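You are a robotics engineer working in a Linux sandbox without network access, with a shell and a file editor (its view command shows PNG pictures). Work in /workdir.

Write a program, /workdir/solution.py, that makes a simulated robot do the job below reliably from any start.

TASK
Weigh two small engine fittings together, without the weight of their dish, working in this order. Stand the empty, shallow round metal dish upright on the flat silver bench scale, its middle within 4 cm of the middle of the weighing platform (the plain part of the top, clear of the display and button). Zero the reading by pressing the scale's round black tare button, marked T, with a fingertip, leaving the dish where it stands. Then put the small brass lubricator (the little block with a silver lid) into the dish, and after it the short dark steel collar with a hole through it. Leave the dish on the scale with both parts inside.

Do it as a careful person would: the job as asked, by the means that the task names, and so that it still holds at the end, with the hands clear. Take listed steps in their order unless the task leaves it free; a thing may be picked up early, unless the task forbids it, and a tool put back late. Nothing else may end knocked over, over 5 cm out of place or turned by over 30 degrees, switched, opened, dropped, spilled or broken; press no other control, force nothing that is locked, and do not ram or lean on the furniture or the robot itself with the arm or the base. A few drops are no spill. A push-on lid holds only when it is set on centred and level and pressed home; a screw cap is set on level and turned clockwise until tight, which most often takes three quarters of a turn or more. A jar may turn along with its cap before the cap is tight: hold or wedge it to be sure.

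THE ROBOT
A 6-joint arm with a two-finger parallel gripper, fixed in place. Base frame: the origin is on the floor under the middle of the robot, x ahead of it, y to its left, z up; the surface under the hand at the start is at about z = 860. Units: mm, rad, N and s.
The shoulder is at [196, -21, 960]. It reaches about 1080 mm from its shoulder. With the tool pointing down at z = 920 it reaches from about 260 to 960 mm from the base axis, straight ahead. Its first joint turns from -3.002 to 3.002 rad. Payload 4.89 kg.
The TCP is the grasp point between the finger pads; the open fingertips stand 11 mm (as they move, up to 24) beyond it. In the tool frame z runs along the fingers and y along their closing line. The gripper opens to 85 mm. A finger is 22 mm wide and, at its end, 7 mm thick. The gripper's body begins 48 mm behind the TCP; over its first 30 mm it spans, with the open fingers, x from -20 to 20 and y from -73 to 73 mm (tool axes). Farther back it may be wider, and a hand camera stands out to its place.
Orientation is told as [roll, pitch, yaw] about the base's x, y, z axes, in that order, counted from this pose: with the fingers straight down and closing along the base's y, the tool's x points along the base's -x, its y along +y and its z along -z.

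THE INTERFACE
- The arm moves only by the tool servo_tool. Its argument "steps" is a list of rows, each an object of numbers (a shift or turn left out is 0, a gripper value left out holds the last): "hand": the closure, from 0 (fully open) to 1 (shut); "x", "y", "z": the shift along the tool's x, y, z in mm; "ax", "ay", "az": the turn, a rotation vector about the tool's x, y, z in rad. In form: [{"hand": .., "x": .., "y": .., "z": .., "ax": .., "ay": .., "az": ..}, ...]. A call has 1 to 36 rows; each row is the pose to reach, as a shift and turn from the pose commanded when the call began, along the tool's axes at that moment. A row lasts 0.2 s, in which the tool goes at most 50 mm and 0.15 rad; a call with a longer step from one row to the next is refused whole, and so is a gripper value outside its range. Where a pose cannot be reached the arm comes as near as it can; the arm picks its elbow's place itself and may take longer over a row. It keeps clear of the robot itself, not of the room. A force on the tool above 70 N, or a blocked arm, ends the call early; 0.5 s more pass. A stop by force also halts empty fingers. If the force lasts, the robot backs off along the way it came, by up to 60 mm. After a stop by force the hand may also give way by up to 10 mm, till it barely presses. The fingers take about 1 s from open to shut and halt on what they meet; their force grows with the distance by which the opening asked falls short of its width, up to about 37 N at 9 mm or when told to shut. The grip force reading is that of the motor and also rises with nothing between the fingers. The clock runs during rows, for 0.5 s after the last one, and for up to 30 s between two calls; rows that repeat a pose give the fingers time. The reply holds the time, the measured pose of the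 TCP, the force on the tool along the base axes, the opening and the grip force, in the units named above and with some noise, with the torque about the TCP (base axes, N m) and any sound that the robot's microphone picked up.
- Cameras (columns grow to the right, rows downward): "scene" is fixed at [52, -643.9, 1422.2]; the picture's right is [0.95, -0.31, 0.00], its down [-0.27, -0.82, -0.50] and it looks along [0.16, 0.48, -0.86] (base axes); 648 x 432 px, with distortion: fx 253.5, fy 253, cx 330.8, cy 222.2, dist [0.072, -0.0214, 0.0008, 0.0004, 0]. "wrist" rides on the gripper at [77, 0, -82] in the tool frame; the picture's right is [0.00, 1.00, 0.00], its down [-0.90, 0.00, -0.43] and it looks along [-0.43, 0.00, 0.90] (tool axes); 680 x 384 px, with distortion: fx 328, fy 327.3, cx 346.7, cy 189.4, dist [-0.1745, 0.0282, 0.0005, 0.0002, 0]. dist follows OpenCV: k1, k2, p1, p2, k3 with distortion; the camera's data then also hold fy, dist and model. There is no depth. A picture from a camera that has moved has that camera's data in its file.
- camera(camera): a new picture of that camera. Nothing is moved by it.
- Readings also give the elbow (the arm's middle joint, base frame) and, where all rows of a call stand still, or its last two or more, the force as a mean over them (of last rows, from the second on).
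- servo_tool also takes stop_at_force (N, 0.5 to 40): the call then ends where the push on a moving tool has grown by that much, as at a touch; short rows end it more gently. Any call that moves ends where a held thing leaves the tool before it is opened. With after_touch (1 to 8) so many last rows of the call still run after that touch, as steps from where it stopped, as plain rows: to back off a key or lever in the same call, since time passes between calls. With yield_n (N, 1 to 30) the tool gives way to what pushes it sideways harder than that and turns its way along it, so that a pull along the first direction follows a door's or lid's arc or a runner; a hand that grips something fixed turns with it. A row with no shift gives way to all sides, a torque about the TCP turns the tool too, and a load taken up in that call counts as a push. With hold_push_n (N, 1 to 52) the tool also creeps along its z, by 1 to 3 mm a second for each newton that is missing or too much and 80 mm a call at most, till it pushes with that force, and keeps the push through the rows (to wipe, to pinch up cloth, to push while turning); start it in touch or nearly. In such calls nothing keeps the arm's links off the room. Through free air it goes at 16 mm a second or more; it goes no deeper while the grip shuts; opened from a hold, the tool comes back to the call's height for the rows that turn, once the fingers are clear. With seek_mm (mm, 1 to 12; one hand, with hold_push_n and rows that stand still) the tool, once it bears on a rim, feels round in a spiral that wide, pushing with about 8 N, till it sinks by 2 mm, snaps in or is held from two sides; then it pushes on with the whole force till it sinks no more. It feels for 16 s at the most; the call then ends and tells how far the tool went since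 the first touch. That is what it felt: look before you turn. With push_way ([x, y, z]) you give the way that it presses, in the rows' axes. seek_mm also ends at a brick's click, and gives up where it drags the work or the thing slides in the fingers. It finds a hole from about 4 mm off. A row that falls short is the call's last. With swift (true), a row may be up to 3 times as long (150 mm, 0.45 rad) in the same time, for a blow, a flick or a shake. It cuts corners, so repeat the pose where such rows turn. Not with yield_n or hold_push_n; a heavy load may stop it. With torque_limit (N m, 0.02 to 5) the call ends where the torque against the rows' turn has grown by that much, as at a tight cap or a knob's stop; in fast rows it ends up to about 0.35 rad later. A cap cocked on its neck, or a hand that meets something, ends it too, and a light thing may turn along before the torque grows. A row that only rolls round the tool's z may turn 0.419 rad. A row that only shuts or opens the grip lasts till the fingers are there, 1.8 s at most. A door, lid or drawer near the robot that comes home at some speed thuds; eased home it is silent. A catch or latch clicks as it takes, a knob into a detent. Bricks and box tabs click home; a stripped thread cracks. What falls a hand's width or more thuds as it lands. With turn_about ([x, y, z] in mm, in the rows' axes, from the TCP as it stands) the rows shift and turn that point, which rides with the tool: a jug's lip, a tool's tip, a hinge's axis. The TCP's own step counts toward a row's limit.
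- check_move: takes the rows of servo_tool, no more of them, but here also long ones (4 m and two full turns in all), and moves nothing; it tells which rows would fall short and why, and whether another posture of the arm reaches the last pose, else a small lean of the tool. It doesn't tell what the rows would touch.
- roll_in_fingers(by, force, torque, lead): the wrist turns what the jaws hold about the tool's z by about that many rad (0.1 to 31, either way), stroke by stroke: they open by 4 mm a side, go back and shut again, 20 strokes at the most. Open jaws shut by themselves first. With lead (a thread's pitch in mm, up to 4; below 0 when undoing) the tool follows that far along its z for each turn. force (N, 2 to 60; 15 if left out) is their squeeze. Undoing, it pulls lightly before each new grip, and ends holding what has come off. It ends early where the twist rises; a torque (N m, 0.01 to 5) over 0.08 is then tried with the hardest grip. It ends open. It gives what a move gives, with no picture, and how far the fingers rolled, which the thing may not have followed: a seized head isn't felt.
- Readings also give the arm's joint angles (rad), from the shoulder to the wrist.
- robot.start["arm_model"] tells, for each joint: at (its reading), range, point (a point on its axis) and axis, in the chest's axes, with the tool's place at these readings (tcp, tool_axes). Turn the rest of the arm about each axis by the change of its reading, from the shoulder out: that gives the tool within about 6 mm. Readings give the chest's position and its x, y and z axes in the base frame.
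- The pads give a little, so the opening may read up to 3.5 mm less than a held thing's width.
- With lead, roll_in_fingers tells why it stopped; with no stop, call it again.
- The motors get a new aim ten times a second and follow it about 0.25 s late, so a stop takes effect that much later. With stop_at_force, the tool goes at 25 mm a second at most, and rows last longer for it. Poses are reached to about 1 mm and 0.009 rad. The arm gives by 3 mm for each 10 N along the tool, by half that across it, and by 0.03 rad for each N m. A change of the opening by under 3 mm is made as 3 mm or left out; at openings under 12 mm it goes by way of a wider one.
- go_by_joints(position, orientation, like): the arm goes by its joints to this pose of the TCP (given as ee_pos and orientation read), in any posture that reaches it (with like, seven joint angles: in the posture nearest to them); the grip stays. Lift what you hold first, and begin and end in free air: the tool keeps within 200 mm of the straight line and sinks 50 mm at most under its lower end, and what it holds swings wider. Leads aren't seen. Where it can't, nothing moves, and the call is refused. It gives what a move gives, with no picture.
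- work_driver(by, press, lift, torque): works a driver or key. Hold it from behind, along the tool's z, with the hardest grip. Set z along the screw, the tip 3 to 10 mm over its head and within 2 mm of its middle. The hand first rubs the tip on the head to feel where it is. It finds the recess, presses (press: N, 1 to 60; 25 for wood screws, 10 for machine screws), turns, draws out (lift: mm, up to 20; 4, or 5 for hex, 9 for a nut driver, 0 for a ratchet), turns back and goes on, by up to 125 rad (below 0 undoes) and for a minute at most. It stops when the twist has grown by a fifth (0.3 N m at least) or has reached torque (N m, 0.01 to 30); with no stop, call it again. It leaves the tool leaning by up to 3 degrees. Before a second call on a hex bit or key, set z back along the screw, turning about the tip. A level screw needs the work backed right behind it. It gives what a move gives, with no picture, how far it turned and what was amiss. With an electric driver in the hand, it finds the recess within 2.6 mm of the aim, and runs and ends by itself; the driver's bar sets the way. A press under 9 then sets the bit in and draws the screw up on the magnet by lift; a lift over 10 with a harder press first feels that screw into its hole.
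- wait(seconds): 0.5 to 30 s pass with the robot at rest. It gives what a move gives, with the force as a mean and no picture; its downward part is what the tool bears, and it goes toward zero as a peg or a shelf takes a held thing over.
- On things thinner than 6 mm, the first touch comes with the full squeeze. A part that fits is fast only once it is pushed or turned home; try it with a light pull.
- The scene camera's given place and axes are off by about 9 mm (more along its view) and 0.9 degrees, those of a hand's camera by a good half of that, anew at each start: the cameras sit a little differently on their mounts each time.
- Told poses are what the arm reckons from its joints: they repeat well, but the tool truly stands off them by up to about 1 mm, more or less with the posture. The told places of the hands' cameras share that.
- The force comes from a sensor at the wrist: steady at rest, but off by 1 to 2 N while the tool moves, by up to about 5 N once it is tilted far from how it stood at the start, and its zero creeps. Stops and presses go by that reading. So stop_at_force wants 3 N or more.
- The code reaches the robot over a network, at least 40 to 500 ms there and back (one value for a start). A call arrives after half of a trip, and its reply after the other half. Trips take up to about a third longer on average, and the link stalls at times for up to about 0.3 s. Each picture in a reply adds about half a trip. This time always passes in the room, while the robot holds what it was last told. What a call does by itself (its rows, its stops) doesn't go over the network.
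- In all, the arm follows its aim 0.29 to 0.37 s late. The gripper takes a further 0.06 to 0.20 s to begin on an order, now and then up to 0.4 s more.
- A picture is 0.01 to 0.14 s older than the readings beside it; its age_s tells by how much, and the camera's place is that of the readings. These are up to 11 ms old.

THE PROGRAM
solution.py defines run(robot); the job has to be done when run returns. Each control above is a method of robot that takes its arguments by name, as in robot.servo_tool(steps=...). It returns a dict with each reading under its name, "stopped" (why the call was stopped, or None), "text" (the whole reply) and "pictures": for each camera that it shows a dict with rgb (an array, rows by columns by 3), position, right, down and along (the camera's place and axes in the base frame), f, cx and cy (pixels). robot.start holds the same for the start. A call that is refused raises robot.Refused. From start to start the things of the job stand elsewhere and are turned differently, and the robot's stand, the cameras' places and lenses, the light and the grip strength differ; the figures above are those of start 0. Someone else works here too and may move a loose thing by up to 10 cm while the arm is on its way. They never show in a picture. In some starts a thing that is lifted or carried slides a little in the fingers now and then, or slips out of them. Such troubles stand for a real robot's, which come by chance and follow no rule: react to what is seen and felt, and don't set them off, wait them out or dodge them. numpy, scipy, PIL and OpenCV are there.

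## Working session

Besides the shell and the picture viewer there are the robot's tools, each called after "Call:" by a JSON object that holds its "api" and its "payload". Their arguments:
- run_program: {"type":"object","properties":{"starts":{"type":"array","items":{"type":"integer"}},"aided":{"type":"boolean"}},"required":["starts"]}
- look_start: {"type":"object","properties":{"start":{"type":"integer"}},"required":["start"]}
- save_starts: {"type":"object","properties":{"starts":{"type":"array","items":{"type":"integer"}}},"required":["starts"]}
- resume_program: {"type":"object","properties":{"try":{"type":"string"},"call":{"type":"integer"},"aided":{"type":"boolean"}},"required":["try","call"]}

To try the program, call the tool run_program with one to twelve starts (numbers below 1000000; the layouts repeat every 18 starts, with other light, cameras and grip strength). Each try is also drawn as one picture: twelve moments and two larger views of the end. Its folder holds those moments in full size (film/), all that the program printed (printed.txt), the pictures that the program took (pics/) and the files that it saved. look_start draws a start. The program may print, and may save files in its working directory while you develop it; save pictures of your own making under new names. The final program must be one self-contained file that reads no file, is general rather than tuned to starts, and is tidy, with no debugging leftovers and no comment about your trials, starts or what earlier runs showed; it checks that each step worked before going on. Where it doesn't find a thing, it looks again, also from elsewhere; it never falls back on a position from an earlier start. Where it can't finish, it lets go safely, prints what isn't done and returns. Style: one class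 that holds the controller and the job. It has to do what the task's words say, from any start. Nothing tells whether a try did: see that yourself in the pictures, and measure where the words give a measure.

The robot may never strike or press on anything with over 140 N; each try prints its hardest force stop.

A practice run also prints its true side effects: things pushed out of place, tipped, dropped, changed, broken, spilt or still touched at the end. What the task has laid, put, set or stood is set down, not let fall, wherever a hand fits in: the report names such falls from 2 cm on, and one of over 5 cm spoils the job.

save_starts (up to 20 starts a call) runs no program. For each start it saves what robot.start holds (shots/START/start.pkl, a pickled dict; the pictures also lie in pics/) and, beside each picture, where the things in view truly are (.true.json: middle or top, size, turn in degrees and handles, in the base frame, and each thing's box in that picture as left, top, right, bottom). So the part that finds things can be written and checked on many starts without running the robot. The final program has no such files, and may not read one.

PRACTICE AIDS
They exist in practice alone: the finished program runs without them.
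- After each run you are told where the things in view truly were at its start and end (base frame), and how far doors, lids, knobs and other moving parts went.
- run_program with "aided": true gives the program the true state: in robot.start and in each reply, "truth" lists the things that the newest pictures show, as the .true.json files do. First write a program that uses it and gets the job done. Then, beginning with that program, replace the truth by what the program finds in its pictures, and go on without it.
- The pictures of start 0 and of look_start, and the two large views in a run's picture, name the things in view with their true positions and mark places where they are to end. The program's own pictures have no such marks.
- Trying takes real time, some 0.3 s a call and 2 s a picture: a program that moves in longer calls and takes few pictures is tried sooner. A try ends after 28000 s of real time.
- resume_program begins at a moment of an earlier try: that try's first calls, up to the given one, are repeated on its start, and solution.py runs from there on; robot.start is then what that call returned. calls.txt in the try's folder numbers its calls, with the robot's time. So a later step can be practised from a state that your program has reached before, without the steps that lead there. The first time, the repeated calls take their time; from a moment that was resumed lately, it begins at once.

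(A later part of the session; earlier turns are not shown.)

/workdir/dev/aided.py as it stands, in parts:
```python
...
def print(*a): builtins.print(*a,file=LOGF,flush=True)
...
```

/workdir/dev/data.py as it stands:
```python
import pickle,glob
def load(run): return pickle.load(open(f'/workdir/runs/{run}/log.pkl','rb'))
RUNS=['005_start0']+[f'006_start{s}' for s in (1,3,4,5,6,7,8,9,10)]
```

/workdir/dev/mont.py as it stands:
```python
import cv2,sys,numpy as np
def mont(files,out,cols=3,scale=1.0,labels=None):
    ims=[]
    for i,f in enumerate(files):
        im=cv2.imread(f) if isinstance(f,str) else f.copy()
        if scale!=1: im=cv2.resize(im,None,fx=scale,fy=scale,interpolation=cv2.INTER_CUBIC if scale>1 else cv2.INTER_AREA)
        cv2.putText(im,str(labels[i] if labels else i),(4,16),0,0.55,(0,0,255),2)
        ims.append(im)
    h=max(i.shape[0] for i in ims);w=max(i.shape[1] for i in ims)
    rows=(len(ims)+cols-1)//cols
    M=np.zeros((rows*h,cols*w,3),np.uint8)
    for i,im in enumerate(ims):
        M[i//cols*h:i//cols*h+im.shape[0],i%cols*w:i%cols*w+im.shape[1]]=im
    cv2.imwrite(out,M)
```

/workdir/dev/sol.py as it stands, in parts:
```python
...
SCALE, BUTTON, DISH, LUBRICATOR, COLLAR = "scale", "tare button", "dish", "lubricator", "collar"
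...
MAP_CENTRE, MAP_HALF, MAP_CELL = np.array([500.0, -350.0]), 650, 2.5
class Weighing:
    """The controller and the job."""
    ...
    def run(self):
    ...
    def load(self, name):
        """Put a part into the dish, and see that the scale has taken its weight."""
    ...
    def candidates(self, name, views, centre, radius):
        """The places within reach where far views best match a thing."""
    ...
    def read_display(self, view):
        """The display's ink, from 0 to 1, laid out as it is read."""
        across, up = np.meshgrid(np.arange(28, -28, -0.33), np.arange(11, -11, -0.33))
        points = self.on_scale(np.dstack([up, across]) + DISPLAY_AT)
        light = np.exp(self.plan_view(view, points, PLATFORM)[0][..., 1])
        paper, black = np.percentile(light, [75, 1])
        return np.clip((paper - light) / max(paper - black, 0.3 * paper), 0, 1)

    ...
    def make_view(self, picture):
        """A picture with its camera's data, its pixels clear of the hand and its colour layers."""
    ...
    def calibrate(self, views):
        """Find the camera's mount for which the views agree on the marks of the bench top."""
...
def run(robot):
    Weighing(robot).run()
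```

```bash
cd /workdir; sed -n 322,540p solution.py
```

```text
                raise RuntimeError(f"there is no place to set the {thing.name} down")

    def stand_on_scale(self):
        """Set the held dish on the platform. False if it was lost on the way."""
        pan = self.on_scale(PAN_AT)
        if not self.carry(pan, bearing(pan)):
            return False
        if self.still_there(self.scale, self.snap(), 12, 0.6):
            self.set_down(pan, PLATFORM)
        if self.held:
            self.put_back()
        return True

    def put_into_dish(self):
        """Set the held part in the dish. Gives it as it then lies, or None."""
        held, ahead = self.held, bearing(self.dish.xy)
        if held.thing.name == LUBRICATOR:
            yaw = ahead + np.copysign(np.pi / 2, self.yaw - ahead)
            offset = 15 * unit(yaw + held.turn)
        else:
            offset = self.spot_beside(self.contents[LUBRICATOR]).offset
            ways = [wrapped(bearing(offset) - ahead + half) for half in (0, np.pi)]
            yaw = ahead + min(ways, key=lambda a: abs(ahead + a - self.yaw) + 9 * (abs(a) > 2))
        if not self.carry(self.dish.xy + offset, yaw):
            return None
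        dish = self.still_there(self.dish, self.snap(), 10, 0.7)
        if dish and self.set_down(dish.xy + offset, DISH_FLOOR):
            return Record(name=held.thing.name, drawing=held.thing.drawing,
                          xy=dish.xy + offset, yaw=yaw + held.turn)
        if self.held:
            self.put_back()
            self.inspect()
            self.centre_dish()
        return None

    def spot_beside(self, part):
        """The place in the dish where the collar and the fingers best clear a part and the wall."""
        foot = (part.xy - self.dish.xy + turned(part.drawing.foot, part.yaw)).astype(np.float32)
        spots = []
        for angle in np.arange(0, 2 * np.pi, np.pi / 36):
            for out in np.arange(14, 23.1, 0.5):
                discs = turned([(out, 0), (out, 22), (out, -22)], angle)
                gaps = [-cv2.pointPolygonTest(foot, tuple(centre), True) - radius
                        for centre, radius in zip(discs, (14, 11, 11))]
                gap = min(*gaps, 22 - out)
                spots.append(Record(offset=discs[0], gap=gap, merit=gap + 0.1 * min(gaps[1:])))
        return max(spots, key=lambda spot: spot.merit)

    def press_button(self, force):
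        """Press the tare button with the shut fingertips. False if it wasn't there."""
        xy = self.on_scale(BUTTON_AT)
        top = PLATFORM + DRAWINGS[BUTTON][0].height + self.tip_reach(0)
        self.travel([*xy, top + 45], bearing(xy), opening=0)
        button = self.recognise(BUTTON, self.snap(), xy, 12, [PLATFORM])
        if not button:
            return False
        self.move([*button.xy, top + 7], step=5, touch=5)
        touched = not self.move([*button.xy, top - 4 - force / 2], step=1, touch=force)
        self.move([*button.xy, top + 45], step=20)
        return touched

    def let_go_safely(self):
        """Set down whatever is held right where it is, and take the hand clear."""
        try:
            if self.held:
                self.move([*self.tcp[:2], BENCH + self.held.drop - 5], lean=self.held.lean,
                          step=2, touch=4)
                self.release()
            self.travel([*(self.tcp[:2] - 40 * unit(bearing(self.tcp))), TRAVEL], self.yaw)
        except (RuntimeError, self.robot.Refused) as trouble:
            print("The hand couldn't be taken clear:", trouble)

    # ------------------------------------------------------------------ motion

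    @property
    def tcp(self):
        return np.array(self.state["ee_pos"], float)

    @property
    def yaw(self):
        ahead = bearing(self.tcp)
        return ahead + wrapped(self.state["orientation"][2] - ahead)

    @staticmethod
    def tool_axes(orientation):
        return Rotation.from_euler("xyz", orientation).as_matrix() @ np.diag([-1.0, 1.0, -1.0])

    @staticmethod
    def tip_reach(opening):
        """How far the fingertips stand beyond the TCP."""
        return 24 - 13 * (max(opening, 0) / FULL_OPENING) ** 2.2

    def grip(self, opening):
        self.state = self.robot.servo_tool(steps=[{"hand": 1 - opening / FULL_OPENING}] * 2)

    def move(self, xyz, yaw=None, lean=0.0, **options):
        return self.follow([[*xyz, self.yaw if yaw is None else yaw, lean]], **options)

    def travel(self, xyz, yaw, opening=FULL_OPENING):
        """Take the empty hand up, then across, then down to xyz."""
        if self.tcp[2] < BENCH + 85:
            self.move([*self.tcp[:2], BENCH + 90], lean=self.state["orientation"][0], step=20)
        poses = []
        if self.tcp[2] < TRAVEL - 10:
            poses.append([*(self.tcp[:2] - 30 * unit(bearing(self.tcp))), TRAVEL, self.yaw, 0])
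        if xyz[2] < TRAVEL - 10:
            poses.append([*xyz[:2], TRAVEL, yaw, 0])
        self.follow(poses + [[*xyz, yaw, 0]], opening=opening)

    def follow(self, poses, step=45, opening=None, touch=None):
        """Go through poses (x, y, z, yaw, lean), by step mm a row at most, easing in and out.

        With touch, the move ends at that force. True if it ran to its end.
        """
        path = np.array([[*self.tcp, self.yaw, self.state["orientation"][0]], *poses], float)
        legs = np.diff(path, axis=0)
        effort = np.max([distance(legs[:, :3], 0) / step, distance(legs[:, 3:], 0) / 0.135], 0)
        along = np.r_[0, np.cumsum(effort + 1e-9)]
        count = int(np.ceil(along[-1])) + 2
        pace = np.minimum(np.minimum(np.arange(1, count + 1), np.arange(count, 0, -1)), 3)
        marks = np.r_[np.cumsum(pace) / pace.sum(), 1] * along[-1]
        todo = np.array([np.interp(marks, along, column) for column in path.T]).T
        options = {"stop_at_force": touch} if touch else {}
        while len(todo):
            axes, rows = self.tool_axes(self.state["orientation"]), []
            for *xyz, yaw, lean in todo[:36]:
                if abs(yaw - self.yaw) > 3:
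                    break
                turn = Rotation.from_matrix(axes.T @ self.tool_axes([lean, 0, yaw])).as_rotvec()
                values = np.r_[axes.T @ (xyz - self.tcp), turn].tolist()
                rows.append(dict(zip(("x", "y", "z", "ax", "ay", "az"), values)))
                if opening is not None:
                    rows[-1]["hand"] = 1 - opening / FULL_OPENING
            self.state = self.robot.servo_tool(steps=rows, **options)
            if self.state["stopped"]:
                return False
            todo = todo[len(rows):]
        return True

    # ------------------------------------------------------------------ the map of the bench

    def update_map(self, views):
        """Enter what the views show of the bench top, where they show it well."""
        fields, weight = self.evidence(views, MAP_CENTRE, BENCH + 20, MAP_HALF, MAP_CELL)
        bare = fields[..., 3] > 0.5
        self.bare = bare if self.bare is None else np.where(weight > 0.6, bare, self.bare)

    @staticmethod
    def cells(xy):
        return (np.asarray(xy) - MAP_CENTRE + MAP_HALF) / MAP_CELL

    def on_map(self, grid, points):
        return map_coordinates(grid, self.cells(points).T[::-1], order=1, mode="nearest")

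    def room_around(self, thing):
        """For each cell of the map, the distance to the nearest thing other than this one."""
        free = cv2.morphologyEx(self.bare.astype(np.uint8), cv2.MORPH_CLOSE, np.ones((3, 3)))

        def fill(outline, value):
            cv2.fillPoly(free, [np.round(self.cells(outline)).astype(np.int32)], value)

        fill(self.on_scale(box(-116, 116, -91, 91, 18)), 1)
        fill(circle(thing.drawing.radius + 8, *thing.xy), 1)
        for name in (DISH, LUBRICATOR, COLLAR):
            if name != thing.name and name in self.places:
                fill(circle(DRAWINGS[name][0].radius + 1, *self.places[name]), 0)
        return distance_transform_edt(free) * MAP_CELL

    def route(self, start, goal):
        """A smooth way for the held thing that keeps off other things and the bench's edge."""
        if distance(start, goal) < 60:
            return np.linspace(start, goal, 10)
        stride, thing = 4, self.held.thing
        room = self.room_around(thing)[::stride, ::stride]
        cost = 1 + 30 * np.clip(1 - room / (thing.drawing.radius + 40), 0, 1).ravel() ** 2
        index = np.arange(room.size).reshape(room.shape)
        links = [(index[:, :-1], index[:, 1:], 1), (index[:-1], index[1:], 1),
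                 (index[:-1, :-1], index[1:, 1:], 2 ** 0.5),
                 (index[:-1, 1:], index[1:, :-1], 2 ** 0.5)]
        a, b, length = np.hstack([[i.ravel(), j.ravel(), np.full(i.size, n)] for i, j, n in links])
        a, b = a.astype(int), b.astype(int)
        graph = coo_matrix((length * (cost[a] + cost[b]), (a, b)), (room.size, room.size))
        ends = np.clip(np.round(self.cells([start, goal]) / stride), 0, len(room) - 1).astype(int)
        first, last = index[ends[:, 1], ends[:, 0]]
        onward = dijkstra(graph, directed=False, indices=last, return_predecessors=True)[1]
        nodes = [first]
        while nodes[-1] != last:
            nodes.append(onward[nodes[-1]])
        way = np.array(np.divmod(nodes, len(room))[::-1], float).T * stride * MAP_CELL
        way = gaussian_filter1d(way + MAP_CENTRE - MAP_HALF, 2, axis=0, mode="nearest")
        return way + np.linspace(start - way[0], goal - way[-1], len(way))

    # ------------------------------------------------------------------ finding things

    def survey(self, stations):
        views = []
        for out, angle, height in stations:
            self.travel([*(out * unit(np.radians(angle))), height], np.radians(angle))
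            views.append(self.snap())
        return views

    def look_at(self, xy, height, beyond, twist=0.0):
        """A view from that height, with the TCP so far beyond xy along the hand's heading."""
        yaw = bearing(xy) + twist
        spot = xy + beyond * unit(yaw)
        farthest = 860 - 0.8 * (height - BENCH - 180)
        self.travel([*(spot * min(1, farthest / distance(spot, 0))), height], yaw)
        view = self.snap()
        self.update_map([view])
        return view

    def find(self, name):
        """Find a thing by a close look at one likely place after another."""
        for guess in self.guesses(name):
            if name == SCALE:
                view, bases = self.look_at(guess, BENCH + 180, -32), [BENCH]
            else:
                view, bases = self.look_at(guess, TRAVEL, 10), [BENCH, PLATFORM + 2]
            thing = self.recognise(name, view, guess, 110, bases)
```

```bash
cd /workdir; python3 - <<'E'
s=open('solution.py').read()
s=s.replace("return np.clip((paper - light) / max(paper - black, 0.3 * paper), 0, 1)","return np.clip((paper - light) / max(paper - black, 0.3 * paper), 0, 1).astype(np.float32)")
open('solution.py','w').write(s)
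E
cd dev; cp ../solution.py sol.py; cat > t5.py <<'E'
from data import *
import sol, numpy as np, cv2, time, cProfile, pstats
from sol import *
L=load(RUNS[1]); w=Weighing(Record(start=L[0]['state']))
def view(l): w.state=l['state']; return w.make_view(l['pic'])
def f():
    t=time.process_time(); V=[view(l) for l in L[:7]]; print('views',time.process_time()-t); t=time.process_time()
    w.calibrate(V); print('calib',time.process_time()-t); t=time.process_time()
    for k in (SCALE,DISH,LUBRICATOR,COLLAR):
        c=w.candidates(k,V,MAP_CENTRE,MAP_HALF); print(k,c,time.process_time()-t); t=time.process_time()
cProfile.run('f()','p.prof'); pstats.Stats('p.prof').sort_stats('tottime').print_stats(12)
E
time python3 t5.py | cut -c1-170
```

```text
views 0.16667163000000007
calib 0.6240521299999999
scale [array([ 494.22, -647.67]), array([ -95.34, -508.95])] 6.109280698
dish [array([ 507.65, -167.93]), array([ 102.2 , -847.25])] 1.26617728
lubricator [array([ 635.15, -197.  ])] 7.406039696999999
collar [array([533.15 , -83.525]), array([ -10.   , -506.825]), array([ 395.45, -633.05])] 1.6466744999999996
Sun Jan  3 12:34:19 2027    p.prof

         231182 function calls (231099 primitive calls) in 16.878 seconds

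   Ordered by: internal time
   List reduced from 393 to 12 due to restriction <12>

   ncalls  tottime  percall  cumtime  percall filename:lineno(function)
      611   11.342    0.019   11.342    0.019 {filter2D}
     7807    1.610    0.000    1.610    0.000 {method 'reduce' of 'numpy.ufunc' objects}
       56    0.874    0.016    1.104    0.020 /workdir/dev/sol.py:747(project)
        7    0.367    0.052    0.367    0.052 {method 'detectAndCompute' of 'cv2.Feature2D' objects}
       56    0.263    0.005    0.263    0.005 {Sobel}
        4    0.231    0.058   16.262    4.065 /workdir/dev/sol.py:598(match)
       28    0.222    0.008    2.142    0.077 /workdir/dev/sol.py:763(plan_view)
      168    0.180    0.001    0.201    0.001 /workdir/dev/sol.py:750(<genexpr>)
       56    0.173    0.003    0.173    0.003 {remap}
        4    0.171    0.043    3.824    0.956 /workdir/dev/sol.py:652(evidence)


real	0m17.551s
user	0m17.165s
sys	0m0.788s
```

```bash
cd /workdir/dev; grep -n "astype(np.float32)" sol.py | head; time python3 t4.py 2>&1 | cut -c1-200
```

```text
359:        foot = (part.xy - self.dish.xy + turned(part.drawing.foot, part.yaw)).astype(np.float32)
604:        seen = (weight > 0).astype(np.float32)
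676:        return np.clip((paper - light) / max(paper - black, 0.3 * paper), 0, 1).astype(np.float32)
714:        light = np.log(cv2.GaussianBlur(view.rgb.astype(np.float32), (0, 0), 0.6) + 8)
723:        view.layers = np.dstack([light, grey, brown]).astype(np.float32)
766:        pixels = self.project(view, points).astype(np.float32)
772:        return layers, weight.astype(np.float32)
start0 True [ 4.6 -1.  -9.8] scale 1.2/1 dish 2.8/2 lubricator 1.3/1 collar 1.6/2 18s [1, 0, 1, 0, 0] same 1.00 diff 0.14 0.70
start1 True [ 1.8 -0.3 -6. ] scale 2.2/2 dish 2.5/2 lubricator 0.4/1 collar 1.0/3 17s [1, 0, 1, 0, 0] same 0.99 diff 0.14 0.69
start3 True [  2.7   3.8 -15.2] scale 1.3/1 dish 1.3/2 lubricator 0.8/1 collar 0.3/3 16s [1, 0, 1, 0, 0] same 1.00 diff 0.14 0.72
start4 True [  0.    1.1 -10.8] scale 3.0/1 dish 1.7/1 lubricator 1.4/1 collar 1.4/2 16s [1, 0, 1, 0, 0] same 1.00 diff 0.15 0.71
start5 True [2.8 1.1 3.2] scale 2.3/1 dish 1.1/2 lubricator 1.1/1 collar 1.9/3 16s [1, 0, 1, 0, 0] same 0.99 diff 0.13 0.68
start6 True [-1.4  0.1 -8.1] scale 0.9/2 dish 2.2/3 lubricator 0.6/1 collar 1.1/3 16s [1, 0, 1, 0, 0] same 0.99 diff 0.16 0.70
start7 True [3.1 1.6 5.9] scale 2.5/1 dish 2.4/1 lubricator 0.5/1 collar 1.9/3 16s [1, 0, 1, 0, 0] same 1.00 diff 0.16 0.69
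start8 True [ 7.2  4.9 -2.8] scale 0.7/3 dish 1.8/1 lubricator 1.4/1 collar 0.6/3 17s [1, 0, 1, 0, 0] same 1.00 diff 0.12 0.70
start9 True [ 0.3  1.8 -9.7] scale 1.9/3 dish 0.8/2 lubricator 0.8/1 collar 1.3/3 17s [1, 0, 1, 0, 0] same 1.00 diff 0.14 0.70
start10 True [ 7.7  2.  -2.5] scale 3.1/1 dish 1.4/2 lubricator 1.2/1 collar 0.9/2 17s [1, 0, 1, 0, 0] same 1.00 diff 0.12 0.70
('collar', 'down') 1 score 0.85..0.85 err max 1.1 ang 0 dz 0..0
('collar', 'hover') 10 score 0.76..0.89 err max 1.4 ang 0 dz 0..0
('collar', 'in dish') 10 score 0.76..0.92 err max 1.4 ang 0 dz 0..0
('collar', 'lifted') 10 score 0.81..0.95 err max 1.4 ang 0 dz 0..0
('collar', 'look') 11 score 0.80..0.87 err max 1.8 ang 0 dz 0..0
('collar', 'two') 10 score 0.78..0.88 err max 1.5 ang 0 dz 0..0
('dish', 'down') 1 score 0.83..0.83 err max 1.3 ang 0 dz 0..0
('dish', 'hover') 10 score 0.91..0.94 err max 2.0 ang 0 dz 0..0
('dish', 'lifted') 10 score 0.77..0.89 err max 4.8 ang 0 dz 0..0
('dish', 'look') 10 score 0.90..0.95 err max 1.6 ang 0 dz 0..0
('dish', 'on scale') 40 score 0.75..0.90 err max 2.2 ang 0 dz 0..0
('dish', 'two') 10 score 0.91..0.94 err max 1.7 ang 0 dz 0..0
('dish', 'under collar') 10 score 0.72..0.84 err max 2.4 ang 0 dz 0..0
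('dish', 'under lubricator') 10 score 0.64..0.85 err max 1.8 ang 0 dz 0..0
('lubricator', 'down') 3 score 0.75..0.76 err max 1.4 ang 2 dz 0..0
('lubricator', 'hover') 14 score 0.67..0.76 err max 1.8 ang 2 dz 0..0
('lubricator', 'in dish') 10 score 0.67..0.79 err max 2.3 ang 1 dz 0..0
('lubricator', 'lifted') 10 score 0.69..0.82 err max 2.5 ang 2 dz 0..0
('lubricator', 'look') 14 score 0.64..0.76 err max 1.4 ang 2 dz 0..0
('lubricator', 'two') 14 score 0.67..0.72 err max 1.1 ang 1 dz 0..2
('scale', 'under dish') 10 score 0.59..0.69 err max 1.6 ang 1 dz 0..0
('scale', 'view') 50 score 0.82..0.89 err max 1.9 ang 1 dz 0..0
('tare button', '') 10 score 0.97..0.97 err max 1.6 ang 0 dz 0..0
real	7m17.144s
user	7m15.908s
sys	0m5.300s
```

View /workdir/dev/a.png

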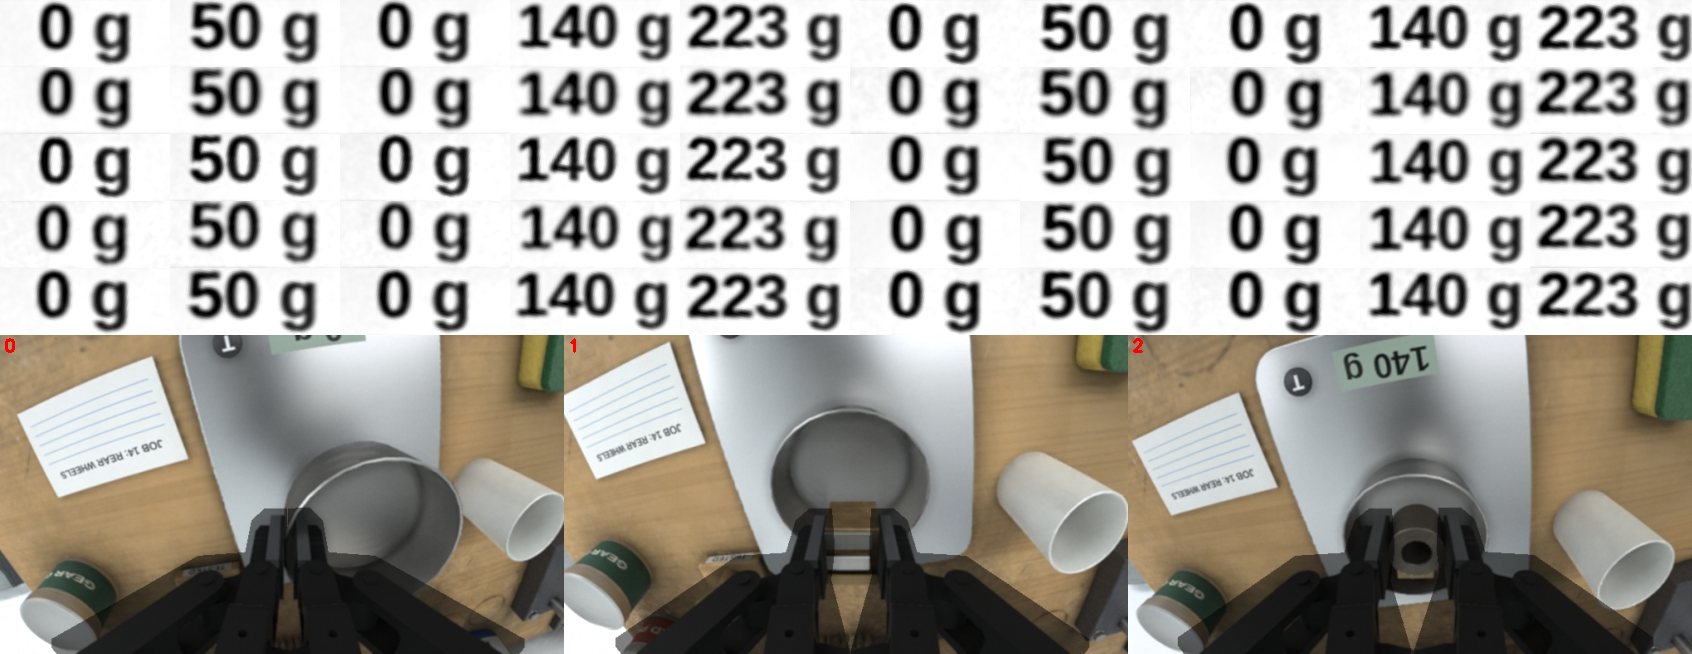

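Call:
{"api": "run_program", "payload": {"starts": [1]}}

```text
start 1: the program ran to its end; ended at 210 s after 76 calls; force stops 0; side effects: none; picture: runs/008_start1/film.png
truly, at the start (base frame, mm): weighing dish middle [510.0, -167.0, 878.0], turned 52.0 degrees; bench scale pan top [509.0, -661.0, 878.0], turned -132.0 degrees; bench scale tare button middle [395.0, -633.0, 879.0], slid to -0.0 (shut 0.0, open 2.0); brass lubricator middle [638.0, -200.0, 875.0], turned -142.0 degrees; dark spacer collar middle [534.0, -83.0, 871.0], turned -123.0 degrees; ink pad middle [338.0, -495.0, 868.0], turned -132.0 degrees; vice jaw middle [65.0, -545.0, 930.0], slid to 0.0 (shut 0.0, open 80.0); sponge middle [580.0, -442.0, 876.0]; bench scale middle [496.0, -649.0, 869.0], turned -132.0 degrees; job card middle [345.0, -742.0, 861.0], turned -129.0 degrees; pot of small nuts middle [634.0, -585.0, 898.0], turned -132.0 degrees
truly, at the end (base frame, mm): weighing dish middle [511.0, -661.0, 896.0], turned 18.0 degrees; bench scale pan top [509.0, -661.0, 878.0], turned -132.0 degrees; bench scale tare button middle [395.0, -633.0, 879.0], slid to -0.0 (shut 0.0, open 2.0); brass lubricator middle [526.0, -650.0, 897.0], turned -52.0 degrees; dark spacer collar middle [495.0, -672.0, 893.0], turned -73.0 degrees; bench scale middle [496.0, -649.0, 869.0], turned -132.0 degrees; pot of small nuts middle [634.0, -585.0, 898.0], turned -132.0 degrees; rubber stamp middle [491.0, -805.0, 899.0], turned -132.0 degrees; job card middle [345.0, -742.0, 861.0], turned -129.0 degrees; sponge middle [580.0, -442.0, 876.0]; ink pad middle [338.0, -495.0, 868.0], turned -132.0 degrees; wire brush middle [657.0, -799.0, 880.0], turned -128.0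 degrees; grease tin lid middle [390.0, -903.0, 913.0], turned -112.0 degrees; grease tin middle [390.0, -903.0, 888.0], turned -112.0 degrees; gauge lifting knob middle [831.0, -553.0, 1041.0], slid to -0.0 (shut 0.0, open 24.0); primer tin lid middle [472.0, -976.0, 913.0], turned -112.0 degrees
truly, parts that move: bench scale tare button slides from 0 (shut) to 2 (open) mm: -0 at the start, -0 to 1.1 on the way, -0 at the end; vice jaw slides from 0 (shut) to 80 (open) mm: 0 at the start, 0 to 0 on the way, 0 at the end; vice screw bar turns from 0 (shut) to 200 (open) degrees: 0 at the start, 0 to 0 on the way, 0 at the end; mesh rig crank turns from 0 (shut) to 360 (open) degrees: 0 at the start, 0 to 0 on the way, 0 at the end; test pump lever turns from 0 (shut) to 40 (open) degrees: -0 at the start, -0 to -0 on the way, -0 at the end; pump ram slides from 0 (shut) to 32 (open) mm: 0 at the start, 0 to 0 on the way, 0 at the end; gauge lifting knob slides from 0 (shut) to 24 (open) mm: -0 at the start, -0 to -0 on the way, -0 at the end; gauge needle turns from 0 (shut) to 350 (open) degrees: -0 at the start, -0 to -0 on the way, -0 at the end
Done: stand the dish on the scale
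Done: zero the reading
Done: put the lubricator into the dish
Done: put the collar into the dish
```

View /workdir/runs/008_start1/film.png

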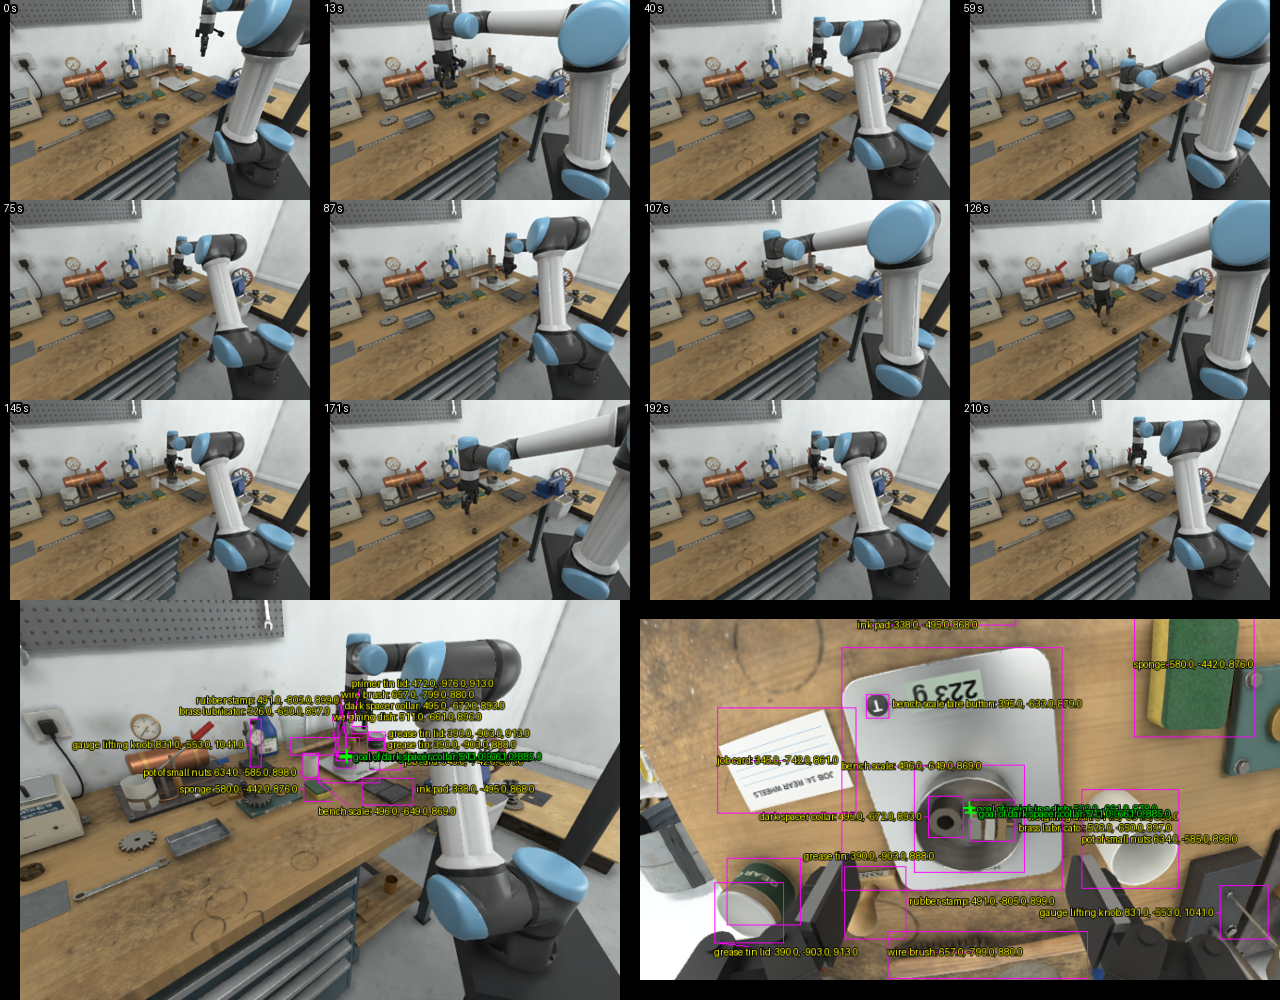

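```bash
cd /workdir; ls runs/008_start1 runs/008_start1/pics | head -60; cut -c1-190 runs/008_start1/calls.txt
```

```text
runs/008_start1:
calls.txt
film
film.png
pics
printed.txt
solution.py

runs/008_start1/pics:
000_scene.json
000_scene.png
000_wrist.json
000_wrist.png
002_wrist.json
002_wrist.png
005_wrist.json
005_wrist.png
007_wrist.json
007_wrist.png
010_wrist.json
010_wrist.png
012_wrist.json
012_wrist.png
015_wrist.json
015_wrist.png
018_wrist.json
018_wrist.png
021_wrist.json
021_wrist.png
023_wrist.json
023_wrist.png
027_wrist.json
027_wrist.png
033_wrist.json
033_wrist.png
041_wrist.json
041_wrist.png
044_wrist.json
044_wrist.png
050_wrist.json
050_wrist.png
053_wrist.json
053_wrist.png
056_wrist.json
056_wrist.png
058_wrist.json
058_wrist.png
061_wrist.json
061_wrist.png
065_wrist.json
065_wrist.png
070_wrist.json
070_wrist.png
078_wrist.json
078_wrist.png
080_wrist.json
080_wrist.png
083_wrist.json
083_wrist.png
086_wrist.json
1 3.1 s servo_tool
2 3.5 s camera
3 6.3 s servo_tool
4 6.7 s camera
5 9.5 s servo_tool
6 9.9 s camera
7 12.7 s servo_tool
8 13.1 s camera
9 16.1 s servo_tool
10 16.5 s camera
11 19.6 s servo_tool
12 20.0 s camera
13 40.0 s servo_tool
14 40.4 s camera
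15 47.5 s servo_tool
16 47.9 s camera
17 50.3 s servo_tool
18 50.7 s camera
19 53.3 s servo_tool
20 56.7 s servo_tool
21 57.1 s camera
22 59.4 s servo_tool
23 61.6 s servo_tool
24 67.2 s servo_tool
25 67.6 s camera
26 69.8 s servo_tool
27 74.6 s servo_tool
28 76.2 s servo_tool
29 78.5 s servo_tool
30 80.7 s servo_tool
31 81.1 s camera
32 86.8 s servo_tool
33 87.2 s camera
34 90.6 s servo_tool
35 95.2 s servo_tool
36 97.4 s servo_tool
37 99.8 s servo_tool
38 100.2 s camera
39 107.3 s servo_tool
40 107.7 s camera
41 114.8 s servo_tool
42 115.2 s camera
43 118.6 s servo_tool
44 119.0 s camera
45 125.9 s servo_tool
46 126.3 s camera
47 130.4 s servo_tool
48 134.2 s servo_tool
49 134.6 s camera
50 136.7 s servo_tool
51 138.9 s servo_tool
52 145.1 s servo_tool
53 145.5 s camera
54 147.6 s servo_tool
55 154.3 s servo_tool
56 155.9 s servo_tool
57 158.3 s servo_tool
58 162.7 s servo_tool
59 163.1 s camera
60 170.9 s servo_tool
61 171.3 s camera
62 173.7 s servo_tool
63 174.1 s camera
64 176.4 s servo_tool
65 180.2 s servo_tool
66 180.6 s camera
67 182.8 s servo_tool
68 185.0 s servo_tool
69 191.8 s servo_tool
70 192.2 s camera
71 194.3 s servo_tool
72 201.2 s servo_tool
73 203.0 s servo_tool
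74 205.4 s servo_tool
75 209.6 s servo_tool
76 210.0 s camera
```

```bash
cd /workdir/dev; cat > show.py <<'E'
import sys,glob
from mont import mont
run=sys.argv[1]; fs=sorted(glob.glob(f'/workdir/runs/{run}/pics/*_wrist.png'))
a=int(sys.argv[2]) if len(sys.argv)>2 else 7; b=int(sys.argv[3]) if len(sys.argv)>3 else 99
sel=list(range(len(fs)))[a:b]
mont([fs[i] for i in sel],'a.png',cols=int(sys.argv[4]) if len(sys.argv)>4 else 4,scale=float(sys.argv[5]) if len(sys.argv)>5 else 0.6,labels=sel)
print(len(fs))
E
python3 show.py 008_start1
```

```text
27
```

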